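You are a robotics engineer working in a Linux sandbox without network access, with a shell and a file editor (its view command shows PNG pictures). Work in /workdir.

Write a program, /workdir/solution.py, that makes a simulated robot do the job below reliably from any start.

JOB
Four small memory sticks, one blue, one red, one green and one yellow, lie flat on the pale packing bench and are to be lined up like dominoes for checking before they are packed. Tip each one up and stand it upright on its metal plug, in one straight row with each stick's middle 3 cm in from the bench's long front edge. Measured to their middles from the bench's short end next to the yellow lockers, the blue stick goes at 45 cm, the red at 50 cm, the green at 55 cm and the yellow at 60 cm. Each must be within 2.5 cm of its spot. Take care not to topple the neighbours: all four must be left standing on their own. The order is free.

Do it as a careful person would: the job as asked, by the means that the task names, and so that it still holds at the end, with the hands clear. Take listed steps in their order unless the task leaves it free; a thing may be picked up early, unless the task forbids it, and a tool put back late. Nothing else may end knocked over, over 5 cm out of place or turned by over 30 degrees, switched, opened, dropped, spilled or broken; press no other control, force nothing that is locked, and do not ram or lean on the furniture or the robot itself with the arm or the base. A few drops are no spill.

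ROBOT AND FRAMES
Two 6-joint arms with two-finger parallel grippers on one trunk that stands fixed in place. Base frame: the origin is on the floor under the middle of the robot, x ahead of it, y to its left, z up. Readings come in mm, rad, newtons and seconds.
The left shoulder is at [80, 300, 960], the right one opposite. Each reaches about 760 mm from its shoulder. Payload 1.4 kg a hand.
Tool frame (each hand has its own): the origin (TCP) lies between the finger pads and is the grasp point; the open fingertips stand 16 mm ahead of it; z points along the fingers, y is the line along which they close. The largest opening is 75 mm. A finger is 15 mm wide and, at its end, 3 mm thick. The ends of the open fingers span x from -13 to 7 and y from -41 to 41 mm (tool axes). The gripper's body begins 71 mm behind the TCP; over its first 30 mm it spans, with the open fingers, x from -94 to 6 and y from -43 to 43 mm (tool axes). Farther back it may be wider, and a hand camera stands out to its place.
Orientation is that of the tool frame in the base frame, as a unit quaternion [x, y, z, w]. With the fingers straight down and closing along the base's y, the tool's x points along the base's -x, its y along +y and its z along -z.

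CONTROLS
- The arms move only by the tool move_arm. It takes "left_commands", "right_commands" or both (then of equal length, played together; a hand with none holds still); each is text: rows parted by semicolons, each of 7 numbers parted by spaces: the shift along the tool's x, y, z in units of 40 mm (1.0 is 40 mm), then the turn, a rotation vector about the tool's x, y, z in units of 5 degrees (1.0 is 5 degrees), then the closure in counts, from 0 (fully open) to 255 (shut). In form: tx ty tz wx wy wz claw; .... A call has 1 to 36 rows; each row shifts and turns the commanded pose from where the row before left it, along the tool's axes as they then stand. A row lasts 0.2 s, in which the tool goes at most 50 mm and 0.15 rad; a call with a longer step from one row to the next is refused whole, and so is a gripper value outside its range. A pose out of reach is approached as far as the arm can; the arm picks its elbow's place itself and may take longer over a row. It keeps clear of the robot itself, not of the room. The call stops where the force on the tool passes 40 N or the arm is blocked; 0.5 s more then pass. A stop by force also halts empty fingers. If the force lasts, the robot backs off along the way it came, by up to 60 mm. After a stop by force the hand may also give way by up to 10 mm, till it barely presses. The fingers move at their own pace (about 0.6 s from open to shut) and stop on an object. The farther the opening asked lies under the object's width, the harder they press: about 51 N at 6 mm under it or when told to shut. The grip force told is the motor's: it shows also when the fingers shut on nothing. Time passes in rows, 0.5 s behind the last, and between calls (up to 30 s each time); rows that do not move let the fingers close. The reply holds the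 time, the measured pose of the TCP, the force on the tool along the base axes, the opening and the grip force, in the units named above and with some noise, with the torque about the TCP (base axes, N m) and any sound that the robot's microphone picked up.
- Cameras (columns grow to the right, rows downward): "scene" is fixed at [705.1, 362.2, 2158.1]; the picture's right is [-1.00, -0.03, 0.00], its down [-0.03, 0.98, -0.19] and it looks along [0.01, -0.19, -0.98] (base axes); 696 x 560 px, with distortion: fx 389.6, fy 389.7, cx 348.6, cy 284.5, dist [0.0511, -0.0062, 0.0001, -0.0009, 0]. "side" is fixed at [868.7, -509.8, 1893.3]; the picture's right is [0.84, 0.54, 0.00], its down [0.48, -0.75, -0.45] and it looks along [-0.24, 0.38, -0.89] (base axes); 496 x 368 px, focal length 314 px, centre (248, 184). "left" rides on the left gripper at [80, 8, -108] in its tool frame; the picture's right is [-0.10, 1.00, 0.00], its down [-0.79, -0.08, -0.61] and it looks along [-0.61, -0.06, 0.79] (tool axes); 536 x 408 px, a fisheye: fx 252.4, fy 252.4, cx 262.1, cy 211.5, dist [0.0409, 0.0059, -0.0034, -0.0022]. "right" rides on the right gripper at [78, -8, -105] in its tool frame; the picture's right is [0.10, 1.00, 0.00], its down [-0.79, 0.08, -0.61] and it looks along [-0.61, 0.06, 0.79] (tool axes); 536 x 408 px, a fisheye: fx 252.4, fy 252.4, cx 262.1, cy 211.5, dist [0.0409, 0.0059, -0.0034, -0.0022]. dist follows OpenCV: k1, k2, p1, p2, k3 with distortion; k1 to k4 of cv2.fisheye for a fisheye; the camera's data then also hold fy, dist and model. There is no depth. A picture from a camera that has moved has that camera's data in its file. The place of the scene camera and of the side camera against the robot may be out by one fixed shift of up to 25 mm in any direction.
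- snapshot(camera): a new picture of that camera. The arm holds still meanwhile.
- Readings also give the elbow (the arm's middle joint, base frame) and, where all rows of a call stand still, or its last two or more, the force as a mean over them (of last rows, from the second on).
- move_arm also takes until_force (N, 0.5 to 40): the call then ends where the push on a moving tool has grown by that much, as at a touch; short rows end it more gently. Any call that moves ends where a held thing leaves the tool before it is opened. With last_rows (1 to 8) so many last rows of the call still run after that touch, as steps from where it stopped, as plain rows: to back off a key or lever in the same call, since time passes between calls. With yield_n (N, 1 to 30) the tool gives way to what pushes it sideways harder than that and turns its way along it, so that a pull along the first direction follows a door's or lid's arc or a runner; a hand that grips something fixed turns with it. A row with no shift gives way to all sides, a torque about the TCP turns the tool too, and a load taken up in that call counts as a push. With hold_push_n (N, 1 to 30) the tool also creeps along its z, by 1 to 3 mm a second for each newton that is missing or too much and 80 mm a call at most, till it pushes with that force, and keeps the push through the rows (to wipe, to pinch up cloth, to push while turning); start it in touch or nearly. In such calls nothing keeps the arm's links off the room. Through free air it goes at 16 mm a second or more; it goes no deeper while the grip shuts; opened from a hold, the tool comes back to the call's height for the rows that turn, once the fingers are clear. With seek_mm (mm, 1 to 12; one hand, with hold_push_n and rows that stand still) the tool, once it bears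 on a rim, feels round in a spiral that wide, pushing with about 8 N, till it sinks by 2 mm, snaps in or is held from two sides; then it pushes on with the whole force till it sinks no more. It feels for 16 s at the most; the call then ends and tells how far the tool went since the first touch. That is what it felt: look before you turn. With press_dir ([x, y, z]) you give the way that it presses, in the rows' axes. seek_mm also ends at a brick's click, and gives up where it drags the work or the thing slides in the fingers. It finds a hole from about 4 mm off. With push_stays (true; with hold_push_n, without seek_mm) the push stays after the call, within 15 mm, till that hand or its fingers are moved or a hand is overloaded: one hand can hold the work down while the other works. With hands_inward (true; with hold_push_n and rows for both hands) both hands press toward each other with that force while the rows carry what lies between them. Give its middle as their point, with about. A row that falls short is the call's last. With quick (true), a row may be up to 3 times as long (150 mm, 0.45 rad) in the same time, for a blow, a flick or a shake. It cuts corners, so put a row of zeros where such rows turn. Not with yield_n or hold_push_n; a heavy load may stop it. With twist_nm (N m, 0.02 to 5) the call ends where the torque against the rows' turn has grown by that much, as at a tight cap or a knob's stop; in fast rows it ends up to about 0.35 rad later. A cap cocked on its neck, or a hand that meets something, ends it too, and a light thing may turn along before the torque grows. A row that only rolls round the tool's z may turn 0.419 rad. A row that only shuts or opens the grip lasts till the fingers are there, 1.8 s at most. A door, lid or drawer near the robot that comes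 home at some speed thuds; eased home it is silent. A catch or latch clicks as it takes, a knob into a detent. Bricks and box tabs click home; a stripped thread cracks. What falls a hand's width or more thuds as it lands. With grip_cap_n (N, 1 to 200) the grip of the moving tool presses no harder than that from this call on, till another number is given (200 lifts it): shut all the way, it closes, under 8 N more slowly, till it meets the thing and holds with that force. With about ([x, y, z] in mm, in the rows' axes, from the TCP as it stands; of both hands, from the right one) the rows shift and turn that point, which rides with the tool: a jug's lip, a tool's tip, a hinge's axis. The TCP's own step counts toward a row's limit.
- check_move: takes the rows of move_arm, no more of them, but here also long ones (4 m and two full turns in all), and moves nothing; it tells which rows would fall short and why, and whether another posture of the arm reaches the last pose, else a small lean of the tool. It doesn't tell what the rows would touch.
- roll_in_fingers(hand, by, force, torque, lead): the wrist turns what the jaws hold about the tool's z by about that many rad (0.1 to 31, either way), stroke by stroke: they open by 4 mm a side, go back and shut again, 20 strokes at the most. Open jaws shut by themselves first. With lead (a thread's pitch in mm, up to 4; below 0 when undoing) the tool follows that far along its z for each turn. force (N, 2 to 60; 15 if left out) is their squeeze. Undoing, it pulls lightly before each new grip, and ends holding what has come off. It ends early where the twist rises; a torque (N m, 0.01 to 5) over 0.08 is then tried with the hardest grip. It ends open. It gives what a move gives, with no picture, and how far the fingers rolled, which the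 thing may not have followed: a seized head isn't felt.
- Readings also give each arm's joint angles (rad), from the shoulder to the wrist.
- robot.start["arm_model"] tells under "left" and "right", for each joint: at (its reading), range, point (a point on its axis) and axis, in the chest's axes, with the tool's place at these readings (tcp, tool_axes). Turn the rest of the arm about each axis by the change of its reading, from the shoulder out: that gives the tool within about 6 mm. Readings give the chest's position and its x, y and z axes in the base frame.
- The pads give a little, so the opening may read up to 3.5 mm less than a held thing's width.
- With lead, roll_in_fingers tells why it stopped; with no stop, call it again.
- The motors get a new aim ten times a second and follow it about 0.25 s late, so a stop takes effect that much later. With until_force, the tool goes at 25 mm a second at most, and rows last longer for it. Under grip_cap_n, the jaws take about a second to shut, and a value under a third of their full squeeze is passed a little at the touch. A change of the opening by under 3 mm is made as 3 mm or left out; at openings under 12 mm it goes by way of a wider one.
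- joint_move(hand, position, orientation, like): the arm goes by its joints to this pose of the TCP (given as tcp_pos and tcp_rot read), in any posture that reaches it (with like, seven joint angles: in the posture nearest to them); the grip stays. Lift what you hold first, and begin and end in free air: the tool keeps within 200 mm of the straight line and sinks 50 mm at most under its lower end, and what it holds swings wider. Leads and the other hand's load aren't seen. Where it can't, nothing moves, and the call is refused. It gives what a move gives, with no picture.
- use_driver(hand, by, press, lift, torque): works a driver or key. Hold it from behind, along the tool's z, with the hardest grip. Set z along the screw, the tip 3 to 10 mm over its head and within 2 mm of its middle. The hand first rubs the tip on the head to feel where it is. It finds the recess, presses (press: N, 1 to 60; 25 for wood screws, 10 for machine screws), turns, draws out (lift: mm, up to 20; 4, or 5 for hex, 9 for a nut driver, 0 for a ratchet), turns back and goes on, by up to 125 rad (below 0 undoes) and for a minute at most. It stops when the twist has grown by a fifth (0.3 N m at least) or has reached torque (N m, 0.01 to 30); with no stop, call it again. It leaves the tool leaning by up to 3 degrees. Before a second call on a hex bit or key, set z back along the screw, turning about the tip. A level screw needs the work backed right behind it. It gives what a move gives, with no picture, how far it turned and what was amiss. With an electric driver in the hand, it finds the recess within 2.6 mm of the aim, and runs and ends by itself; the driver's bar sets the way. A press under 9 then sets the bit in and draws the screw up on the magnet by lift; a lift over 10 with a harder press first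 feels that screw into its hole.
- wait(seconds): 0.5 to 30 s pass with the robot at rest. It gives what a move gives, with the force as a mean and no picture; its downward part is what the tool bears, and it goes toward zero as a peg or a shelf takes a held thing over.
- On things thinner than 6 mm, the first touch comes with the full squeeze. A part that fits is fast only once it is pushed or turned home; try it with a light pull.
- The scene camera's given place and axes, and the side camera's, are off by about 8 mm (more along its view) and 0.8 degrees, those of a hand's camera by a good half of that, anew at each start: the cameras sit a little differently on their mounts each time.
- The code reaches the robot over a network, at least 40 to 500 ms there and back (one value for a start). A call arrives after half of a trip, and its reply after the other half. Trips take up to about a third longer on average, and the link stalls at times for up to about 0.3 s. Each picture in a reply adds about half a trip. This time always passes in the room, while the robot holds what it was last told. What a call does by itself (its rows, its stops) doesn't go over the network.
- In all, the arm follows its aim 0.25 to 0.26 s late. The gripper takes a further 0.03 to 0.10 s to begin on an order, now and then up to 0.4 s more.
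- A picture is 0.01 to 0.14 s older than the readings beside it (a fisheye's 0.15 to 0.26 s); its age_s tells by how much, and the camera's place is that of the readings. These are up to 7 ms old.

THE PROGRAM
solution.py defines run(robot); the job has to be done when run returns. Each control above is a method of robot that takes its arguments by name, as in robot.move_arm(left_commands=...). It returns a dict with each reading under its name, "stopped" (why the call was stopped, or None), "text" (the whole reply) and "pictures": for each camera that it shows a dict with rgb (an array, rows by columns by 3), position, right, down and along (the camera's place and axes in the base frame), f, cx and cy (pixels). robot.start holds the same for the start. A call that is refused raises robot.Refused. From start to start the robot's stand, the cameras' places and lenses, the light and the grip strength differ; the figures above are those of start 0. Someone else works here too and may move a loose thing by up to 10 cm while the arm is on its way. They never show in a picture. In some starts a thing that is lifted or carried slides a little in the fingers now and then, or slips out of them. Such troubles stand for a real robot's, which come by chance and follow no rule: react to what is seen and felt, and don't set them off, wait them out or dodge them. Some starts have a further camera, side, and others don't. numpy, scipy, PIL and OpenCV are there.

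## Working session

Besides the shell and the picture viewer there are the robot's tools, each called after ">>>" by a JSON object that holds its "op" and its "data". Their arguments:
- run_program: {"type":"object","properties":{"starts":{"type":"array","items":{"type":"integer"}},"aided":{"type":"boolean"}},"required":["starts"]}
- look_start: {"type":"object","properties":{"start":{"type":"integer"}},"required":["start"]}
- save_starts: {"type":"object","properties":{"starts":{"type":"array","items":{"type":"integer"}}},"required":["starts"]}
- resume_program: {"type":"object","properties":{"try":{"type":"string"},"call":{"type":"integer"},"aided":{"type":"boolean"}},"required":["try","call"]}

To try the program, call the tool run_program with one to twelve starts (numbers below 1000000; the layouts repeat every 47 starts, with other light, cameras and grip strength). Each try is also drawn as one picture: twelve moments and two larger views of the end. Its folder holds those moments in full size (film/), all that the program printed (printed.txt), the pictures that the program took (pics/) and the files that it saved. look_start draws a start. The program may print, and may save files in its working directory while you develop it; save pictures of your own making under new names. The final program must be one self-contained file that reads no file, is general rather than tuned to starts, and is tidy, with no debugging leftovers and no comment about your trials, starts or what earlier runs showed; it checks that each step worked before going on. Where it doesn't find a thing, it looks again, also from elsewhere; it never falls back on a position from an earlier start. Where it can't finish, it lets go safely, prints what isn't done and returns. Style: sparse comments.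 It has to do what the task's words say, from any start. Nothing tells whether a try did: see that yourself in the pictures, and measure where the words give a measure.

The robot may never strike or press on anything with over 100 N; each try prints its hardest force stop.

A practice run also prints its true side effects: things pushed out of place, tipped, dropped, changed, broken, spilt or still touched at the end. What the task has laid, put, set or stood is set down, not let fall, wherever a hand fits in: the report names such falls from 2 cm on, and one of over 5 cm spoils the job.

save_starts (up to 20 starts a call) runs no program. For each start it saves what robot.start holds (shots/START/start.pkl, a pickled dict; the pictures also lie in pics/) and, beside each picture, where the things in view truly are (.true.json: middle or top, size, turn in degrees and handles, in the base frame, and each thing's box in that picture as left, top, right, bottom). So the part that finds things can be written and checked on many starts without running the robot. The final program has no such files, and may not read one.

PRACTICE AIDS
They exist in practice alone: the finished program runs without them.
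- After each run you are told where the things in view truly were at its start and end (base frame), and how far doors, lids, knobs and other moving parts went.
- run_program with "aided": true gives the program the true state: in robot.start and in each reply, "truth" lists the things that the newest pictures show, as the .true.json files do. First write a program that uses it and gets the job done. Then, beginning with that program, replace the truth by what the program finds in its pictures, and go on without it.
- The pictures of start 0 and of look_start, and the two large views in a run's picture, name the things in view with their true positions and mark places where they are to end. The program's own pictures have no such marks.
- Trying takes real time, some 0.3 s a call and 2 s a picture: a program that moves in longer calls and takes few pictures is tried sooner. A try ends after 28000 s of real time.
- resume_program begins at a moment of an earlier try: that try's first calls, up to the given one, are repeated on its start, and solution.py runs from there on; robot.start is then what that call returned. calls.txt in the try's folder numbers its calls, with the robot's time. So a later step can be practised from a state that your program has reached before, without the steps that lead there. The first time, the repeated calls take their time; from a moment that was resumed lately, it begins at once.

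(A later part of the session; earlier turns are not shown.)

```bash
cd /workdir; cat > tab.py <<'E'
import pickle,json,numpy as np,glob,os
for i in range(50):
    if not os.path.exists(f'shots/{i}'): continue
    s=pickle.load(open(f'shots/{i}/start.pkl','rb'))
    T={}
    for f in glob.glob(f'shots/{i}/pics/*.true.json'):
        for t in json.load(open(f))['things']: T[t['name']]=t
    b=T.get('packing bench top')
    print(i,list(s['pictures']),'bench',b['top'],b['size'],b['yaw'],'tcp',s['right_tcp_pos'],'chest',s['chest position'], s['pictures']['scene']['position'])
    for c in 'blue red green yellow'.split():
        t=T.get(c+' memory stick')
        print('     ',c,t and (t['centre'],t['yaw'],t['tilt'],t['size']))
    print('     ',[(k,v.get('centre')) for k,v in T.items() if 'stick' not in k and 'bench' not in k])
E
python3 tab.py
```

```text
0 ['scene', 'right', 'left', 'side'] bench [780.0, 200.0, 910.0] [1140.0, 540.0] 90.0 tcp [396.6, -299.6, 884.3] chest [0.1, 0.0, 960.0] [ 705.1  362.2 2158.1]
      blue ([534.0, -301.0, 914.0], 110.0, 90, [18.0, 9.0, 52.0])
      red ([534.0, -251.0, 914.0], 110.0, 90, [18.0, 9.0, 52.0])
      green ([534.0, -201.0, 914.0], 110.0, 90, [18.0, 9.0, 52.0])
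      yellow ([534.0, -151.0, 914.0], 110.0, 90, [18.0, 9.0, 52.0])
      [('marker pen', [600.0, 450.0, 919.0]), ('packing list', [650.0, 650.0, 910.0])]
1 ['scene', 'right', 'left', 'side'] bench [830.0, 250.0, 910.0] [1140.0, 540.0] 90.0 tcp [400.6, -300.9, 889.7] chest [-0.0, 0.0, 959.9] [ 754.6   57.7 2157.3]
      blue ([584.0, -251.0, 914.0], 110.0, 90, [18.0, 9.0, 52.0])
      red ([584.0, -201.0, 914.0], 110.0, 90, [18.0, 9.0, 52.0])
      green ([584.0, -151.0, 914.0], 110.0, 90, [18.0, 9.0, 52.0])
      yellow ([584.0, -101.0, 914.0], 110.0, 90, [18.0, 9.0, 52.0])
      [('marker pen', [650.0, 500.0, 919.0])]
2 ['scene', 'right', 'left', 'side'] bench [780.0, 250.0, 910.0] [1140.0, 540.0] 90.0 tcp [396.8, -303.2, 884.4] chest [0.1, 0.1, 960.0] [ 938.1  -49.3 2094.4]
      blue ([534.0, -251.0, 914.0], 110.0, 90, [18.0, 9.0, 52.0])
      red ([534.0, -201.0, 914.0], 110.0, 90, [18.0, 9.0, 52.0])
      green ([534.0, -151.0, 914.0], 110.0, 90, [18.0, 9.0, 52.0])
      yellow ([534.0, -101.0, 914.0], 110.0, 90, [18.0, 9.0, 52.0])
      [('marker pen', [600.0, 500.0, 919.0])]
3 ['scene', 'right', 'left', 'side'] bench [780.0, 200.0, 910.0] [1140.0, 540.0] 90.0 tcp [398.4, -303.4, 884.3] chest [0.1, 0.0, 960.0] [ 740.4   42.9 2157.1]
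      blue ([534.0, -301.0, 914.0], 110.0, 90, [18.0, 9.0, 52.0])
      red ([534.0, -251.0, 914.0], 110.0, 90, [18.0, 9.0, 52.0])
      green ([534.0, -201.0, 914.0], 110.0, 90, [18.0, 9.0, 52.0])
      yellow ([534.0, -151.0, 914.0], 110.0, 90, [18.0, 9.0, 52.0])
      [('marker pen', [600.0, 450.0, 919.0]), ('packing list', [650.0, 650.0, 910.0])]
4 ['scene', 'right', 'left', 'side'] bench [830.0, 250.0, 910.0] [1140.0, 540.0] 90.0 tcp [397.3, -302.9, 884.4] chest [0.2, 0.1, 959.9] [ 940.   340.1 2143.4]
      blue ([584.0, -251.0, 914.0], 110.0, 90, [18.0, 9.0, 52.0])
      red ([584.0, -201.0, 914.0], 110.0, 90, [18.0, 9.0, 52.0])
      green ([584.0, -151.0, 914.0], 110.0, 90, [18.0, 9.0, 52.0])
      yellow ([584.0, -101.0, 914.0], 110.0, 90, [18.0, 9.0, 52.0])
      [('marker pen', [650.0, 500.0, 919.0])]
5 ['scene', 'right', 'left', 'side'] bench [780.0, 250.0, 910.0] [1140.0, 540.0] 90.0 tcp [397.0, -299.7, 884.2] chest [0.1, 0.0, 960.0] [ 699.   425.1 2156.9]
      blue ([534.0, -251.0, 914.0], 110.0, 90, [18.0, 9.0, 52.0])
      red ([534.0, -201.0, 914.0], 110.0, 90, [18.0, 9.0, 52.0])
      green ([534.0, -151.0, 914.0], 110.0, 90, [18.0, 9.0, 52.0])
      yellow ([534.0, -101.0, 914.0], 110.0, 90, [18.0, 9.0, 52.0])
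      [('marker pen', [600.0, 500.0, 919.0])]
6 ['scene', 'right', 'left', 'side'] bench [780.0, 200.0, 910.0] [1140.0, 540.0] 90.0 tcp [394.9, -299.7, 885.0] chest [-0.1, 0.1, 959.9] [ 753.7  472.6 2133.2]
      blue ([534.0, -301.0, 914.0], 110.0, 90, [18.0, 9.0, 52.0])
      red ([534.0, -251.0, 914.0], 110.0, 90, [18.0, 9.0, 52.0])
      green ([534.0, -201.0, 914.0], 110.0, 90, [18.0, 9.0, 52.0])
      yellow ([534.0, -151.0, 914.0], 110.0, 90, [18.0, 9.0, 52.0])
      [('marker pen', [600.0, 450.0, 919.0]), ('packing list', [650.0, 650.0, 910.0])]
7 ['scene', 'right', 'left', 'side'] bench [830.0, 250.0, 910.0] [1140.0, 540.0] 90.0 tcp [397.7, -299.8, 884.2] chest [0.1, 0.2, 960.2] [ 338.5  471.2 2087. ]
      blue ([584.0, -251.0, 914.0], 110.0, 90, [18.0, 9.0, 52.0])
      red ([584.0, -201.0, 914.0], 110.0, 90, [18.0, 9.0, 52.0])
      green ([584.0, -151.0, 914.0], 110.0, 90, [18.0, 9.0, 52.0])
      yellow ([584.0, -101.0, 914.0], 110.0, 90, [18.0, 9.0, 52.0])
      [('marker pen', [650.0, 500.0, 919.0])]
8 ['scene', 'right', 'left', 'side'] bench [780.0, 250.0, 910.0] [1140.0, 540.0] 90.0 tcp [397.7, -302.7, 884.4] chest [-0.1, 0.0, 960.1] [ 767.1  313.4 2164.5]
      blue ([534.0, -251.0, 914.0], 110.0, 90, [18.0, 9.0, 52.0])
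      red ([534.0, -201.0, 914.0], 110.0, 90, [18.0, 9.0, 52.0])
      green ([534.0, -151.0, 914.0], 110.0, 90, [18.0, 9.0, 52.0])
      yellow ([534.0, -101.0, 914.0], 110.0, 90, [18.0, 9.0, 52.0])
      [('marker pen', [600.0, 500.0, 919.0])]
9 ['scene', 'right', 'left', 'side'] bench [780.0, 200.0, 910.0] [1140.0, 540.0] 90.0 tcp [400.6, -302.8, 890.0] chest [0.2, 0.0, 960.0] [ 567.2  310.4 2165.5]
      blue ([534.0, -301.0, 914.0], 110.0, 90, [18.0, 9.0, 52.0])
      red ([534.0, -251.0, 914.0], 110.0, 90, [18.0, 9.0, 52.0])
      green ([534.0, -201.0, 914.0], 110.0, 90, [18.0, 9.0, 52.0])
      yellow ([534.0, -151.0, 914.0], 110.0, 90, [18.0, 9.0, 52.0])
      [('marker pen', [600.0, 450.0, 919.0]), ('packing list', [650.0, 650.0, 910.0])]
10 ['scene', 'right', 'left', 'side'] bench [830.0, 250.0, 910.0] [1140.0, 540.0] 90.0 tcp [397.7, -302.6, 884.5] chest [0.0, 0.1, 960.0] [ 452.6 -110.  2082.6]
      blue ([584.0, -251.0, 914.0], 110.0, 90, [18.0, 9.0, 52.0])
      red ([584.0, -201.0, 914.0], 110.0, 90, [18.0, 9.0, 52.0])
      green ([584.0, -151.0, 914.0], 110.0, 90, [18.0, 9.0, 52.0])
      yellow ([584.0, -101.0, 914.0], 110.0, 90, [18.0, 9.0, 52.0])
      [('marker pen', [650.0, 500.0, 919.0])]
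11 ['scene', 'right', 'left', 'side'] bench [780.0, 250.0, 910.0] [1140.0, 540.0] 90.0 tcp [397.4, -300.1, 884.3] chest [0.2, 0.1, 959.9] [ 312.2  137.6 2112.3]
      blue ([534.0, -251.0, 914.0], 110.0, 90, [18.0, 9.0, 52.0])
      red ([534.0, -201.0, 914.0], 110.0, 90, [18.0, 9.0, 52.0])
      green ([534.0, -151.0, 914.0], 110.0, 90, [18.0, 9.0, 52.0])
      yellow ([534.0, -101.0, 914.0], 110.0, 90, [18.0, 9.0, 52.0])
      [('marker pen', [600.0, 500.0, 919.0])]
12 ['scene', 'right', 'left', 'side'] bench [780.0, 200.0, 910.0] [1140.0, 540.0] 90.0 tcp [393.5, -303.0, 884.5] chest [-0.1, 0.1, 959.8] [ 657.4  375.2 2157.2]
      blue ([534.0, -301.0, 914.0], 110.0, 90, [18.0, 9.0, 52.0])
      red ([534.0, -251.0, 914.0], 110.0, 90, [18.0, 9.0, 52.0])
      green ([534.0, -201.0, 914.0], 110.0, 90, [18.0, 9.0, 52.0])
      yellow ([534.0, -151.0, 914.0], 110.0, 90, [18.0, 9.0, 52.0])
      [('marker pen', [600.0, 450.0, 919.0]), ('packing list', [650.0, 650.0, 910.0])]
13 ['scene', 'right', 'left', 'side'] bench [830.0, 250.0, 910.0] [1140.0, 540.0] 90.0 tcp [395.6, -299.8, 884.2] chest [-0.1, 0.0, 960.0] [ 304.5  257.4 2097.4]
      blue ([584.0, -251.0, 914.0], 110.0, 90, [18.0, 9.0, 52.0])
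      red ([584.0, -201.0, 914.0], 110.0, 90, [18.0, 9.0, 52.0])
      green ([584.0, -151.0, 914.0], 110.0, 90, [18.0, 9.0, 52.0])
      yellow ([584.0, -101.0, 914.0], 110.0, 90, [18.0, 9.0, 52.0])
      [('marker pen', [650.0, 500.0, 919.0])]
14 ['scene', 'right', 'left', 'side'] bench [780.0, 250.0, 910.0] [1140.0, 540.0] 90.0 tcp [397.9, -299.6, 884.2] chest [0.0, -0.1, 960.0] [ 787.5  -60.3 2120.5]
      blue ([534.0, -251.0, 914.0], 110.0, 90, [18.0, 9.0, 52.0])
      red ([534.0, -201.0, 914.0], 110.0, 90, [18.0, 9.0, 52.0])
      green ([534.0, -151.0, 914.0], 110.0, 90, [18.0, 9.0, 52.0])
      yellow ([534.0, -101.0, 914.0], 110.0, 90, [18.0, 9.0, 52.0])
      [('marker pen', [600.0, 500.0, 919.0])]
15 ['scene', 'right', 'left', 'side'] bench [780.0, 200.0, 910.0] [1140.0, 540.0] 90.0 tcp [395.4, -300.6, 885.6] chest [0.1, -0.1, 960.1] [ 247.8  111.6 2091. ]
      blue ([534.0, -301.0, 914.0], 110.0, 90, [18.0, 9.0, 52.0])
      red ([534.0, -251.0, 914.0], 110.0, 90, [18.0, 9.0, 52.0])
      green ([534.0, -201.0, 914.0], 110.0, 90, [18.0, 9.0, 52.0])
      yellow ([534.0, -151.0, 914.0], 110.0, 90, [18.0, 9.0, 52.0])
      [('marker pen', [600.0, 450.0, 919.0]), ('packing list', [650.0, 650.0, 910.0])]
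16 ['scene', 'right', 'left', 'side'] bench [830.0, 250.0, 910.0] [1140.0, 540.0] 90.0 tcp [396.8, -301.7, 884.1] chest [-0.0, 0.0, 959.9] [ 841.2  247.6 2163.4]
      blue ([584.0, -251.0, 914.0], 110.0, 90, [18.0, 9.0, 52.0])
      red ([584.0, -201.0, 914.0], 110.0, 90, [18.0, 9.0, 52.0])
      green ([584.0, -151.0, 914.0], 110.0, 90, [18.0, 9.0, 52.0])
      yellow ([584.0, -101.0, 914.0], 110.0, 90, [18.0, 9.0, 52.0])
      [('marker pen', [650.0, 500.0, 919.0])]
17 ['scene', 'right', 'left', 'side'] bench [780.0, 250.0, 910.0] [1140.0, 540.0] 90.0 tcp [395.3, -299.9, 885.6] chest [-0.1, 0.0, 959.9] [ 781.6   87.  2153.1]
      blue ([534.0, -251.0, 914.0], 110.0, 90, [18.0, 9.0, 52.0])
      red ([534.0, -201.0, 914.0], 110.0, 90, [18.0, 9.0, 52.0])
      green ([534.0, -151.0, 914.0], 110.0, 90, [18.0, 9.0, 52.0])
      yellow ([534.0, -101.0, 914.0], 110.0, 90, [18.0, 9.0, 52.0])
      [('marker pen', [600.0, 500.0, 919.0])]
18 ['scene', 'right', 'left', 'side'] bench [780.0, 200.0, 910.0] [1140.0, 540.0] 90.0 tcp [397.3, -302.8, 884.4] chest [0.1, 0.1, 959.8] [ 397.6  273.2 2138.3]
      blue ([534.0, -301.0, 914.0], 110.0, 90, [18.0, 9.0, 52.0])
      red ([534.0, -251.0, 914.0], 110.0, 90, [18.0, 9.0, 52.0])
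      green ([534.0, -201.0, 914.0], 110.0, 90, [18.0, 9.0, 52.0])
      yellow ([534.0, -151.0, 914.0], 110.0, 90, [18.0, 9.0, 52.0])
      [('marker pen', [600.0, 450.0, 919.0]), ('packing list', [650.0, 650.0, 910.0])]
19 ['scene', 'right', 'left', 'side'] bench [830.0, 250.0, 910.0] [1140.0, 540.0] 90.0 tcp [397.7, -303.5, 884.7] chest [-0.2, -0.1, 960.0] [ 656.8  105.6 2161.3]
      blue ([584.0, -251.0, 914.0], 110.0, 90, [18.0, 9.0, 52.0])
      red ([584.0, -201.0, 914.0], 110.0, 90, [18.0, 9.0, 52.0])
      green ([584.0, -151.0, 914.0], 110.0, 90, [18.0, 9.0, 52.0])
      yellow ([584.0, -101.0, 914.0], 110.0, 90, [18.0, 9.0, 52.0])
      [('marker pen', [650.0, 500.0, 919.0])]
20 ['scene', 'right', 'left', 'side'] bench [780.0, 250.0, 910.0] [1140.0, 540.0] 90.0 tcp [398.1, -302.3, 884.4] chest [-0.1, 0.0, 960.1] [ 626.5   16.1 2146.8]
      blue ([534.0, -251.0, 914.0], 110.0, 90, [18.0, 9.0, 52.0])
      red ([534.0, -201.0, 914.0], 110.0, 90, [18.0, 9.0, 52.0])
      green ([534.0, -151.0, 914.0], 110.0, 90, [18.0, 9.0, 52.0])
      yellow ([534.0, -101.0, 914.0], 110.0, 90, [18.0, 9.0, 52.0])
      [('marker pen', [600.0, 500.0, 919.0])]
21 ['scene', 'right', 'left', 'side'] bench [780.0, 200.0, 910.0] [1140.0, 540.0] 90.0 tcp [396.9, -302.9, 884.0] chest [0.0, 0.0, 959.8] [ 701.3  288.5 2167. ]
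      blue ([534.0, -301.0, 914.0], 110.0, 90, [18.0, 9.0, 52.0])
      red ([534.0, -251.0, 914.0], 110.0, 90, [18.0, 9.0, 52.0])
      green ([534.0, -201.0, 914.0], 110.0, 90, [18.0, 9.0, 52.0])
      yellow ([534.0, -151.0, 914.0], 110.0, 90, [18.0, 9.0, 52.0])
      [('marker pen', [600.0, 450.0, 919.0]), ('packing list', [650.0, 650.0, 910.0])]
22 ['scene', 'right', 'left', 'side'] bench [830.0, 250.0, 910.0] [1140.0, 540.0] 90.0 tcp [393.9, -301.8, 884.7] chest [0.1, 0.1, 959.9] [ 738.5  447.2 2153.6]
      blue ([584.0, -251.0, 914.0], 110.0, 90, [18.0, 9.0, 52.0])
      red ([584.0, -201.0, 914.0], 110.0, 90, [18.0, 9.0, 52.0])
      green ([584.0, -151.0, 914.0], 110.0, 90, [18.0, 9.0, 52.0])
      yellow ([584.0, -101.0, 914.0], 110.0, 90, [18.0, 9.0, 52.0])
      [('marker pen', [650.0, 500.0, 919.0])]
23 ['scene', 'right', 'left', 'side'] bench [780.0, 250.0, 910.0] [1140.0, 540.0] 90.0 tcp [397.2, -299.3, 884.2] chest [-0.0, -0.0, 959.9] [ 243.7   39.6 2072.7]
      blue ([534.0, -251.0, 914.0], 110.0, 90, [18.0, 9.0, 52.0])
      red ([534.0, -201.0, 914.0], 110.0, 90, [18.0, 9.0, 52.0])
      green ([534.0, -151.0, 914.0], 110.0, 90, [18.0, 9.0, 52.0])
      yellow ([534.0, -101.0, 914.0], 110.0, 90, [18.0, 9.0, 52.0])
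      [('marker pen', [600.0, 500.0, 919.0])]
24 ['scene', 'right', 'left', 'side'] bench [780.0, 200.0, 910.0] [1140.0, 540.0] 90.0 tcp [397.1, -300.5, 884.3] chest [0.2, 0.1, 960.0] [ 727.3  357.  2158. ]
      blue ([534.0, -301.0, 914.0], 110.0, 90, [18.0, 9.0, 52.0])
      red ([534.0, -251.0, 914.0], 110.0, 90, [18.0, 9.0, 52.0])
      green ([534.0, -201.0, 914.0], 110.0, 90, [18.0, 9.0, 52.0])
      yellow ([534.0, -151.0, 914.0], 110.0, 90, [18.0, 9.0, 52.0])
      [('marker pen', [600.0, 450.0, 919.0]), ('packing list', [650.0, 650.0, 910.0])]
25 ['scene', 'right', 'left', 'side'] bench [830.0, 250.0, 910.0] [1140.0, 540.0] 90.0 tcp [397.2, -300.4, 884.7] chest [0.1, -0.1, 959.9] [ 492.8  395.8 2142.1]
      blue ([584.0, -251.0, 914.0], 110.0, 90, [18.0, 9.0, 52.0])
      red ([584.0, -201.0, 914.0], 110.0, 90, [18.0, 9.0, 52.0])
      green ([584.0, -151.0, 914.0], 110.0, 90, [18.0, 9.0, 52.0])
      yellow ([584.0, -101.0, 914.0], 110.0, 90, [18.0, 9.0, 52.0])
      [('marker pen', [650.0, 500.0, 919.0])]
26 ['scene', 'right', 'left', 'side'] bench [780.0, 250.0, 910.0] [1140.0, 540.0] 90.0 tcp [397.9, -299.7, 884.4] chest [-0.1, 0.0, 960.0] [ 444.    58.6 2135.2]
      blue ([534.0, -251.0, 914.0], 110.0, 90, [18.0, 9.0, 52.0])
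      red ([534.0, -201.0, 914.0], 110.0, 90, [18.0, 9.0, 52.0])
      green ([534.0, -151.0, 914.0], 110.0, 90, [18.0, 9.0, 52.0])
      yellow ([534.0, -101.0, 914.0], 110.0, 90, [18.0, 9.0, 52.0])
      [('marker pen', [600.0, 500.0, 919.0])]
27 ['scene', 'right', 'left', 'side'] bench [830.0, 250.0, 910.0] [1140.0, 540.0] 90.0 tcp [397.2, -300.4, 884.2] chest [-0.0, 0.0, 960.0] [ 653.5  536.1 2133.6]
      blue ([584.0, -251.0, 914.0], 110.0, 90, [18.0, 9.0, 52.0])
      red ([584.0, -201.0, 914.0], 110.0, 90, [18.0, 9.0, 52.0])
      green ([584.0, -151.0, 914.0], 110.0, 90, [18.0, 9.0, 52.0])
      yellow ([584.0, -101.0, 914.0], 110.0, 90, [18.0, 9.0, 52.0])
      [('marker pen', [650.0, 500.0, 919.0])]
28 ['scene', 'right', 'left', 'side'] bench [780.0, 250.0, 910.0] [1140.0, 540.0] 90.0 tcp [398.2, -300.6, 884.4] chest [0.2, 0.1, 959.9] [ 887.2  271.4 2147.6]
      blue ([534.0, -251.0, 914.0], 110.0, 90, [18.0, 9.0, 52.0])
      red ([534.0, -201.0, 914.0], 110.0, 90, [18.0, 9.0, 52.0])
      green ([534.0, -151.0, 914.0], 110.0, 90, [18.0, 9.0, 52.0])
      yellow ([534.0, -101.0, 914.0], 110.0, 90, [18.0, 9.0, 52.0])
      [('marker pen', [600.0, 500.0, 919.0])]
29 ['scene', 'right', 'left', 'side'] bench [780.0, 250.0, 910.0] [1140.0, 540.0] 90.0 tcp [398.8, -303.2, 884.4] chest [0.2, -0.1, 960.0] [ 847.3  154.6 2151.3]
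      blue ([534.0, -251.0, 914.0], 110.0, 90, [18.0, 9.0, 52.0])
      red ([534.0, -201.0, 914.0], 110.0, 90, [18.0, 9.0, 52.0])
      green ([534.0, -151.0, 914.0], 110.0, 90, [18.0, 9.0, 52.0])
      yellow ([534.0, -101.0, 914.0], 110.0, 90, [18.0, 9.0, 52.0])
      [('marker pen', [600.0, 500.0, 919.0])]
30 ['scene', 'right', 'left', 'side'] bench [780.0, 250.0, 910.0] [1140.0, 540.0] 90.0 tcp [399.5, -299.6, 884.1] chest [0.0, -0.1, 959.9] [ 658.9  163.9 2168.5]
      blue ([534.0, -251.0, 914.0], 110.0, 90, [18.0, 9.0, 52.0])
      red ([534.0, -201.0, 914.0], 110.0, 90, [18.0, 9.0, 52.0])
      green ([534.0, -151.0, 914.0], 110.0, 90, [18.0, 9.0, 52.0])
      yellow ([534.0, -101.0, 914.0], 110.0, 90, [18.0, 9.0, 52.0])
      [('marker pen', [600.0, 500.0, 919.0])]
31 ['scene', 'right', 'left', 'side'] bench [780.0, 250.0, 910.0] [1140.0, 540.0] 90.0 tcp [394.1, -299.8, 885.0] chest [-0.3, -0.1, 960.2] [ 892.7  217.4 2145.8]
      blue ([534.0, -251.0, 914.0], 110.0, 90, [18.0, 9.0, 52.0])
      red ([534.0, -201.0, 914.0], 110.0, 90, [18.0, 9.0, 52.0])
      green ([534.0, -151.0, 914.0], 110.0, 90, [18.0, 9.0, 52.0])
      yellow ([534.0, -101.0, 914.0], 110.0, 90, [18.0, 9.0, 52.0])
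      [('marker pen', [600.0, 500.0, 919.0])]
32 ['scene', 'right', 'left', 'side'] bench [780.0, 250.0, 910.0] [1140.0, 540.0] 90.0 tcp [397.6, -300.4, 884.4] chest [-0.1, 0.2, 960.1] [ 870.5  255.9 2150.9]
      blue ([534.0, -251.0, 914.0], 110.0, 90, [18.0, 9.0, 52.0])
      red ([534.0, -201.0, 914.0], 110.0, 90, [18.0, 9.0, 52.0])
      green ([534.0, -151.0, 914.0], 110.0, 90, [18.0, 9.0, 52.0])
      yellow ([534.0, -101.0, 914.0], 110.0, 90, [18.0, 9.0, 52.0])
      [('marker pen', [600.0, 500.0, 919.0])]
33 ['scene', 'right', 'left', 'side'] bench [780.0, 250.0, 910.0] [1140.0, 540.0] 90.0 tcp [398.0, -299.6, 884.4] chest [-0.1, -0.0, 960.0] [ 873.5  478.9 2126.3]
      blue ([534.0, -251.0, 914.0], 110.0, 90, [18.0, 9.0, 52.0])
      red ([534.0, -201.0, 914.0], 110.0, 90, [18.0, 9.0, 52.0])
      green ([534.0, -151.0, 914.0], 110.0, 90, [18.0, 9.0, 52.0])
      yellow ([534.0, -101.0, 914.0], 110.0, 90, [18.0, 9.0, 52.0])
      [('marker pen', [600.0, 500.0, 919.0])]
34 ['scene', 'right', 'left', 'side'] bench [780.0, 250.0, 910.0] [1140.0, 540.0] 90.0 tcp [397.1, -299.6, 884.4] chest [0.0, -0.1, 960.0] [ 656.   167.8 2169.1]
      blue ([534.0, -251.0, 914.0], 110.0, 90, [18.0, 9.0, 52.0])
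      red ([534.0, -201.0, 914.0], 110.0, 90, [18.0, 9.0, 52.0])
      green ([534.0, -151.0, 914.0], 110.0, 90, [18.0, 9.0, 52.0])
      yellow ([534.0, -101.0, 914.0], 110.0, 90, [18.0, 9.0, 52.0])
      [('marker pen', [600.0, 500.0, 919.0])]
35 ['scene', 'right', 'left', 'side'] bench [780.0, 250.0, 910.0] [1140.0, 540.0] 90.0 tcp [397.0, -302.6, 884.4] chest [-0.0, -0.1, 960.1] [ 601.5  336.  2167.5]
      blue ([534.0, -251.0, 914.0], 110.0, 90, [18.0, 9.0, 52.0])
      red ([534.0, -201.0, 914.0], 110.0, 90, [18.0, 9.0, 52.0])
      green ([534.0, -151.0, 914.0], 110.0, 90, [18.0, 9.0, 52.0])
      yellow ([534.0, -101.0, 914.0], 110.0, 90, [18.0, 9.0, 52.0])
      [('marker pen', [600.0, 500.0, 919.0])]
36 ['scene', 'right', 'left', 'side'] bench [780.0, 250.0, 910.0] [1140.0, 540.0] 90.0 tcp [396.6, -302.7, 884.6] chest [0.1, 0.1, 960.2] [ 616.5  347.6 2166.7]
      blue ([534.0, -251.0, 914.0], 110.0, 90, [18.0, 9.0, 52.0])
      red ([534.0, -201.0, 914.0], 110.0, 90, [18.0, 9.0, 52.0])
      green ([534.0, -151.0, 914.0], 110.0, 90, [18.0, 9.0, 52.0])
      yellow ([534.0, -101.0, 914.0], 110.0, 90, [18.0, 9.0, 52.0])
      [('marker pen', [600.0, 500.0, 919.0])]
37 ['scene', 'right', 'left', 'side'] bench [780.0, 250.0, 910.0] [1140.0, 540.0] 90.0 tcp [397.7, -299.9, 884.3] chest [-0.1, -0.1, 960.0] [ 728.5  369.8 2163. ]
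      blue ([534.0, -251.0, 914.0], 110.0, 90, [18.0, 9.0, 52.0])
      red ([534.0, -201.0, 914.0], 110.0, 90, [18.0, 9.0, 52.0])
      green ([534.0, -151.0, 914.0], 110.0, 90, [18.0, 9.0, 52.0])
      yellow ([534.0, -101.0, 914.0], 110.0, 90, [18.0, 9.0, 52.0])
      [('marker pen', [600.0, 500.0, 919.0])]
38 ['scene', 'right', 'left', 'side'] bench [780.0, 250.0, 910.0] [1140.0, 540.0] 90.0 tcp [398.0, -299.7, 884.4] chest [0.1, -0.1, 960.0] [ 742.8  320.7 2166.1]
      blue ([534.0, -251.0, 914.0], 110.0, 90, [18.0, 9.0, 52.0])
      red ([534.0, -201.0, 914.0], 110.0, 90, [18.0, 9.0, 52.0])
      green ([534.0, -151.0, 914.0], 110.0, 90, [18.0, 9.0, 52.0])
      yellow ([534.0, -101.0, 914.0], 110.0, 90, [18.0, 9.0, 52.0])
      [('marker pen', [600.0, 500.0, 919.0])]
39 ['scene', 'right', 'left', 'side'] bench [780.0, 250.0, 910.0] [1140.0, 540.0] 90.0 tcp [398.0, -303.1, 884.6] chest [-0.1, -0.2, 959.9] [ 715.6   42.  2150.8]
      blue ([534.0, -251.0, 914.0], 110.0, 90, [18.0, 9.0, 52.0])
      red ([534.0, -201.0, 914.0], 110.0, 90, [18.0, 9.0, 52.0])
      green ([534.0, -151.0, 914.0], 110.0, 90, [18.0, 9.0, 52.0])
      yellow ([534.0, -101.0, 914.0], 110.0, 90, [18.0, 9.0, 52.0])
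      [('marker pen', [600.0, 500.0, 919.0])]
40 ['scene', 'right', 'left', 'side'] bench [780.0, 250.0, 910.0] [1140.0, 540.0] 90.0 tcp [397.5, -299.8, 884.5] chest [-0.1, 0.0, 959.8] [ 700.1   49.2 2152.7]
      blue ([534.0, -251.0, 914.0], 110.0, 90, [18.0, 9.0, 52.0])
      red ([534.0, -201.0, 914.0], 110.0, 90, [18.0, 9.0, 52.0])
      green ([534.0, -151.0, 914.0], 110.0, 90, [18.0, 9.0, 52.0])
      yellow ([534.0, -101.0, 914.0], 110.0, 90, [18.0, 9.0, 52.0])
      [('marker pen', [600.0, 500.0, 919.0])]
41 ['scene', 'right', 'left', 'side'] bench [780.0, 250.0, 910.0] [1140.0, 540.0] 90.0 tcp [397.4, -302.9, 884.5] chest [0.2, -0.2, 959.9] [ 874.2  -60.5 2106.3]
      blue ([534.0, -251.0, 914.0], 110.0, 90, [18.0, 9.0, 52.0])
      red ([534.0, -201.0, 914.0], 110.0, 90, [18.0, 9.0, 52.0])
      green ([534.0, -151.0, 914.0], 110.0, 90, [18.0, 9.0, 52.0])
      yellow ([534.0, -101.0, 914.0], 110.0, 90, [18.0, 9.0, 52.0])
      [('marker pen', [600.0, 500.0, 919.0])]
42 ['scene', 'right', 'left', 'side'] bench [780.0, 250.0, 910.0] [1140.0, 540.0] 90.0 tcp [397.7, -302.7, 884.6] chest [0.0, -0.1, 959.9] [ 805.   126.8 2154.9]
      blue ([534.0, -251.0, 914.0], 110.0, 90, [18.0, 9.0, 52.0])
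      red ([534.0, -201.0, 914.0], 110.0, 90, [18.0, 9.0, 52.0])
      green ([534.0, -151.0, 914.0], 110.0, 90, [18.0, 9.0, 52.0])
      yellow ([534.0, -101.0, 914.0], 110.0, 90, [18.0, 9.0, 52.0])
      [('marker pen', [600.0, 500.0, 919.0])]
43 ['scene', 'right', 'left', 'side'] bench [780.0, 250.0, 910.0] [1140.0, 540.0] 90.0 tcp [397.8, -297.7, 884.4] chest [0.0, 0.1, 959.9] [ 725.3  195.9 2168.5]
      blue ([534.0, -251.0, 914.0], 110.0, 90, [18.0, 9.0, 52.0])
      red ([534.0, -201.0, 914.0], 110.0, 90, [18.0, 9.0, 52.0])
      green ([534.0, -151.0, 914.0], 110.0, 90, [18.0, 9.0, 52.0])
      yellow ([534.0, -101.0, 914.0], 110.0, 90, [18.0, 9.0, 52.0])
      [('marker pen', [600.0, 500.0, 919.0])]
44 ['scene', 'right', 'left', 'side'] bench [780.0, 250.0, 910.0] [1140.0, 540.0] 90.0 tcp [397.7, -299.7, 884.4] chest [0.2, -0.1, 960.1] [ 616.9  407.  2160.3]
      blue ([534.0, -251.0, 914.0], 110.0, 90, [18.0, 9.0, 52.0])
      red ([534.0, -201.0, 914.0], 110.0, 90, [18.0, 9.0, 52.0])
      green ([534.0, -151.0, 914.0], 110.0, 90, [18.0, 9.0, 52.0])
      yellow ([534.0, -101.0, 914.0], 110.0, 90, [18.0, 9.0, 52.0])
      [('marker pen', [600.0, 500.0, 919.0])]
45 ['scene', 'right', 'left', 'side'] bench [780.0, 250.0, 910.0] [1140.0, 540.0] 90.0 tcp [398.1, -303.4, 884.6] chest [-0.0, 0.0, 960.1] [ 821.   374.2 2152.7]
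      blue ([534.0, -251.0, 914.0], 110.0, 90, [18.0, 9.0, 52.0])
      red ([534.0, -201.0, 914.0], 110.0, 90, [18.0, 9.0, 52.0])
      green ([534.0, -151.0, 914.0], 110.0, 90, [18.0, 9.0, 52.0])
      yellow ([534.0, -101.0, 914.0], 110.0, 90, [18.0, 9.0, 52.0])
      [('marker pen', [600.0, 500.0, 919.0])]
46 ['scene', 'right', 'left', 'side'] bench [780.0, 250.0, 910.0] [1140.0, 540.0] 90.0 tcp [396.7, -300.7, 884.7] chest [0.1, 0.0, 959.9] [ 564.2  165.  2164.7]
      blue ([534.0, -251.0, 914.0], 110.0, 90, [18.0, 9.0, 52.0])
      red ([534.0, -201.0, 914.0], 110.0, 90, [18.0, 9.0, 52.0])
      green ([534.0, -151.0, 914.0], 110.0, 90, [18.0, 9.0, 52.0])
      yellow ([534.0, -101.0, 914.0], 110.0, 90, [18.0, 9.0, 52.0])
      [('marker pen', [600.0, 500.0, 919.0])]
47 ['scene', 'right', 'left', 'side'] bench [780.0, 200.0, 910.0] [1140.0, 540.0] 90.0 tcp [396.6, -300.7, 884.2] chest [0.1, 0.1, 960.2] [ 526.6  -50.6 2135.1]
      blue ([534.0, -301.0, 914.0], 110.0, 90, [18.0, 9.0, 52.0])
      red ([534.0, -251.0, 914.0], 110.0, 90, [18.0, 9.0, 52.0])
      green ([534.0, -201.0, 914.0], 110.0, 90, [18.0, 9.0, 52.0])
      yellow ([534.0, -151.0, 914.0], 110.0, 90, [18.0, 9.0, 52.0])
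      [('marker pen', [600.0, 450.0, 919.0]), ('packing list', [650.0, 650.0, 910.0])]
48 ['scene', 'right', 'left', 'side'] bench [830.0, 250.0, 910.0] [1140.0, 540.0] 90.0 tcp [400.6, -300.0, 889.6] chest [-0.2, 0.0, 960.1] [ 974.2  -49.2 2101.3]
      blue ([584.0, -251.0, 914.0], 110.0, 90, [18.0, 9.0, 52.0])
      red ([584.0, -201.0, 914.0], 110.0, 90, [18.0, 9.0, 52.0])
      green ([584.0, -151.0, 914.0], 110.0, 90, [18.0, 9.0, 52.0])
      yellow ([584.0, -101.0, 914.0], 110.0, 90, [18.0, 9.0, 52.0])
      [('marker pen', [650.0, 500.0, 919.0])]
49 ['scene', 'right', 'left', 'side'] bench [780.0, 250.0, 910.0] [1140.0, 540.0] 90.0 tcp [397.4, -299.8, 884.3] chest [0.1, 0.1, 960.1] [ 834.2  130.9 2150.9]
      blue ([534.0, -251.0, 914.0], 110.0, 90, [18.0, 9.0, 52.0])
      red ([534.0, -201.0, 914.0], 110.0, 90, [18.0, 9.0, 52.0])
      green ([534.0, -151.0, 914.0], 110.0, 90, [18.0, 9.0, 52.0])
      yellow ([534.0, -101.0, 914.0], 110.0, 90, [18.0, 9.0, 52.0])
      [('marker pen', [600.0, 500.0, 919.0])]
```

```bash
cd /workdir; python3 -c "
from PIL import Image
ims=[Image.open(f'shots/{i}/pics/000_scene.png') for i in (1,2,7,10,15,23)]
W,H=ims[0].size
o=Image.new('RGB',(W*3,H*2))
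for k,im in enumerate(ims): o.paste(im,((k%3)*W,(k//3)*H))
o.save('m1.png')
a=Image.open('shots/0/pics/000_scene.png').crop((370,140,450,230)).resize((800,900),Image.BICUBIC)
b=Image.open('shots/0/pics/000_right.png').crop((350,310,430,400)).resize((800,900),Image.BICUBIC)
o=Image.new('RGB',(1600,900)); o.paste(a,(0,0)); o.paste(b,(800,0)); o.save('m2.png')
"
```

```text
(no output)
```

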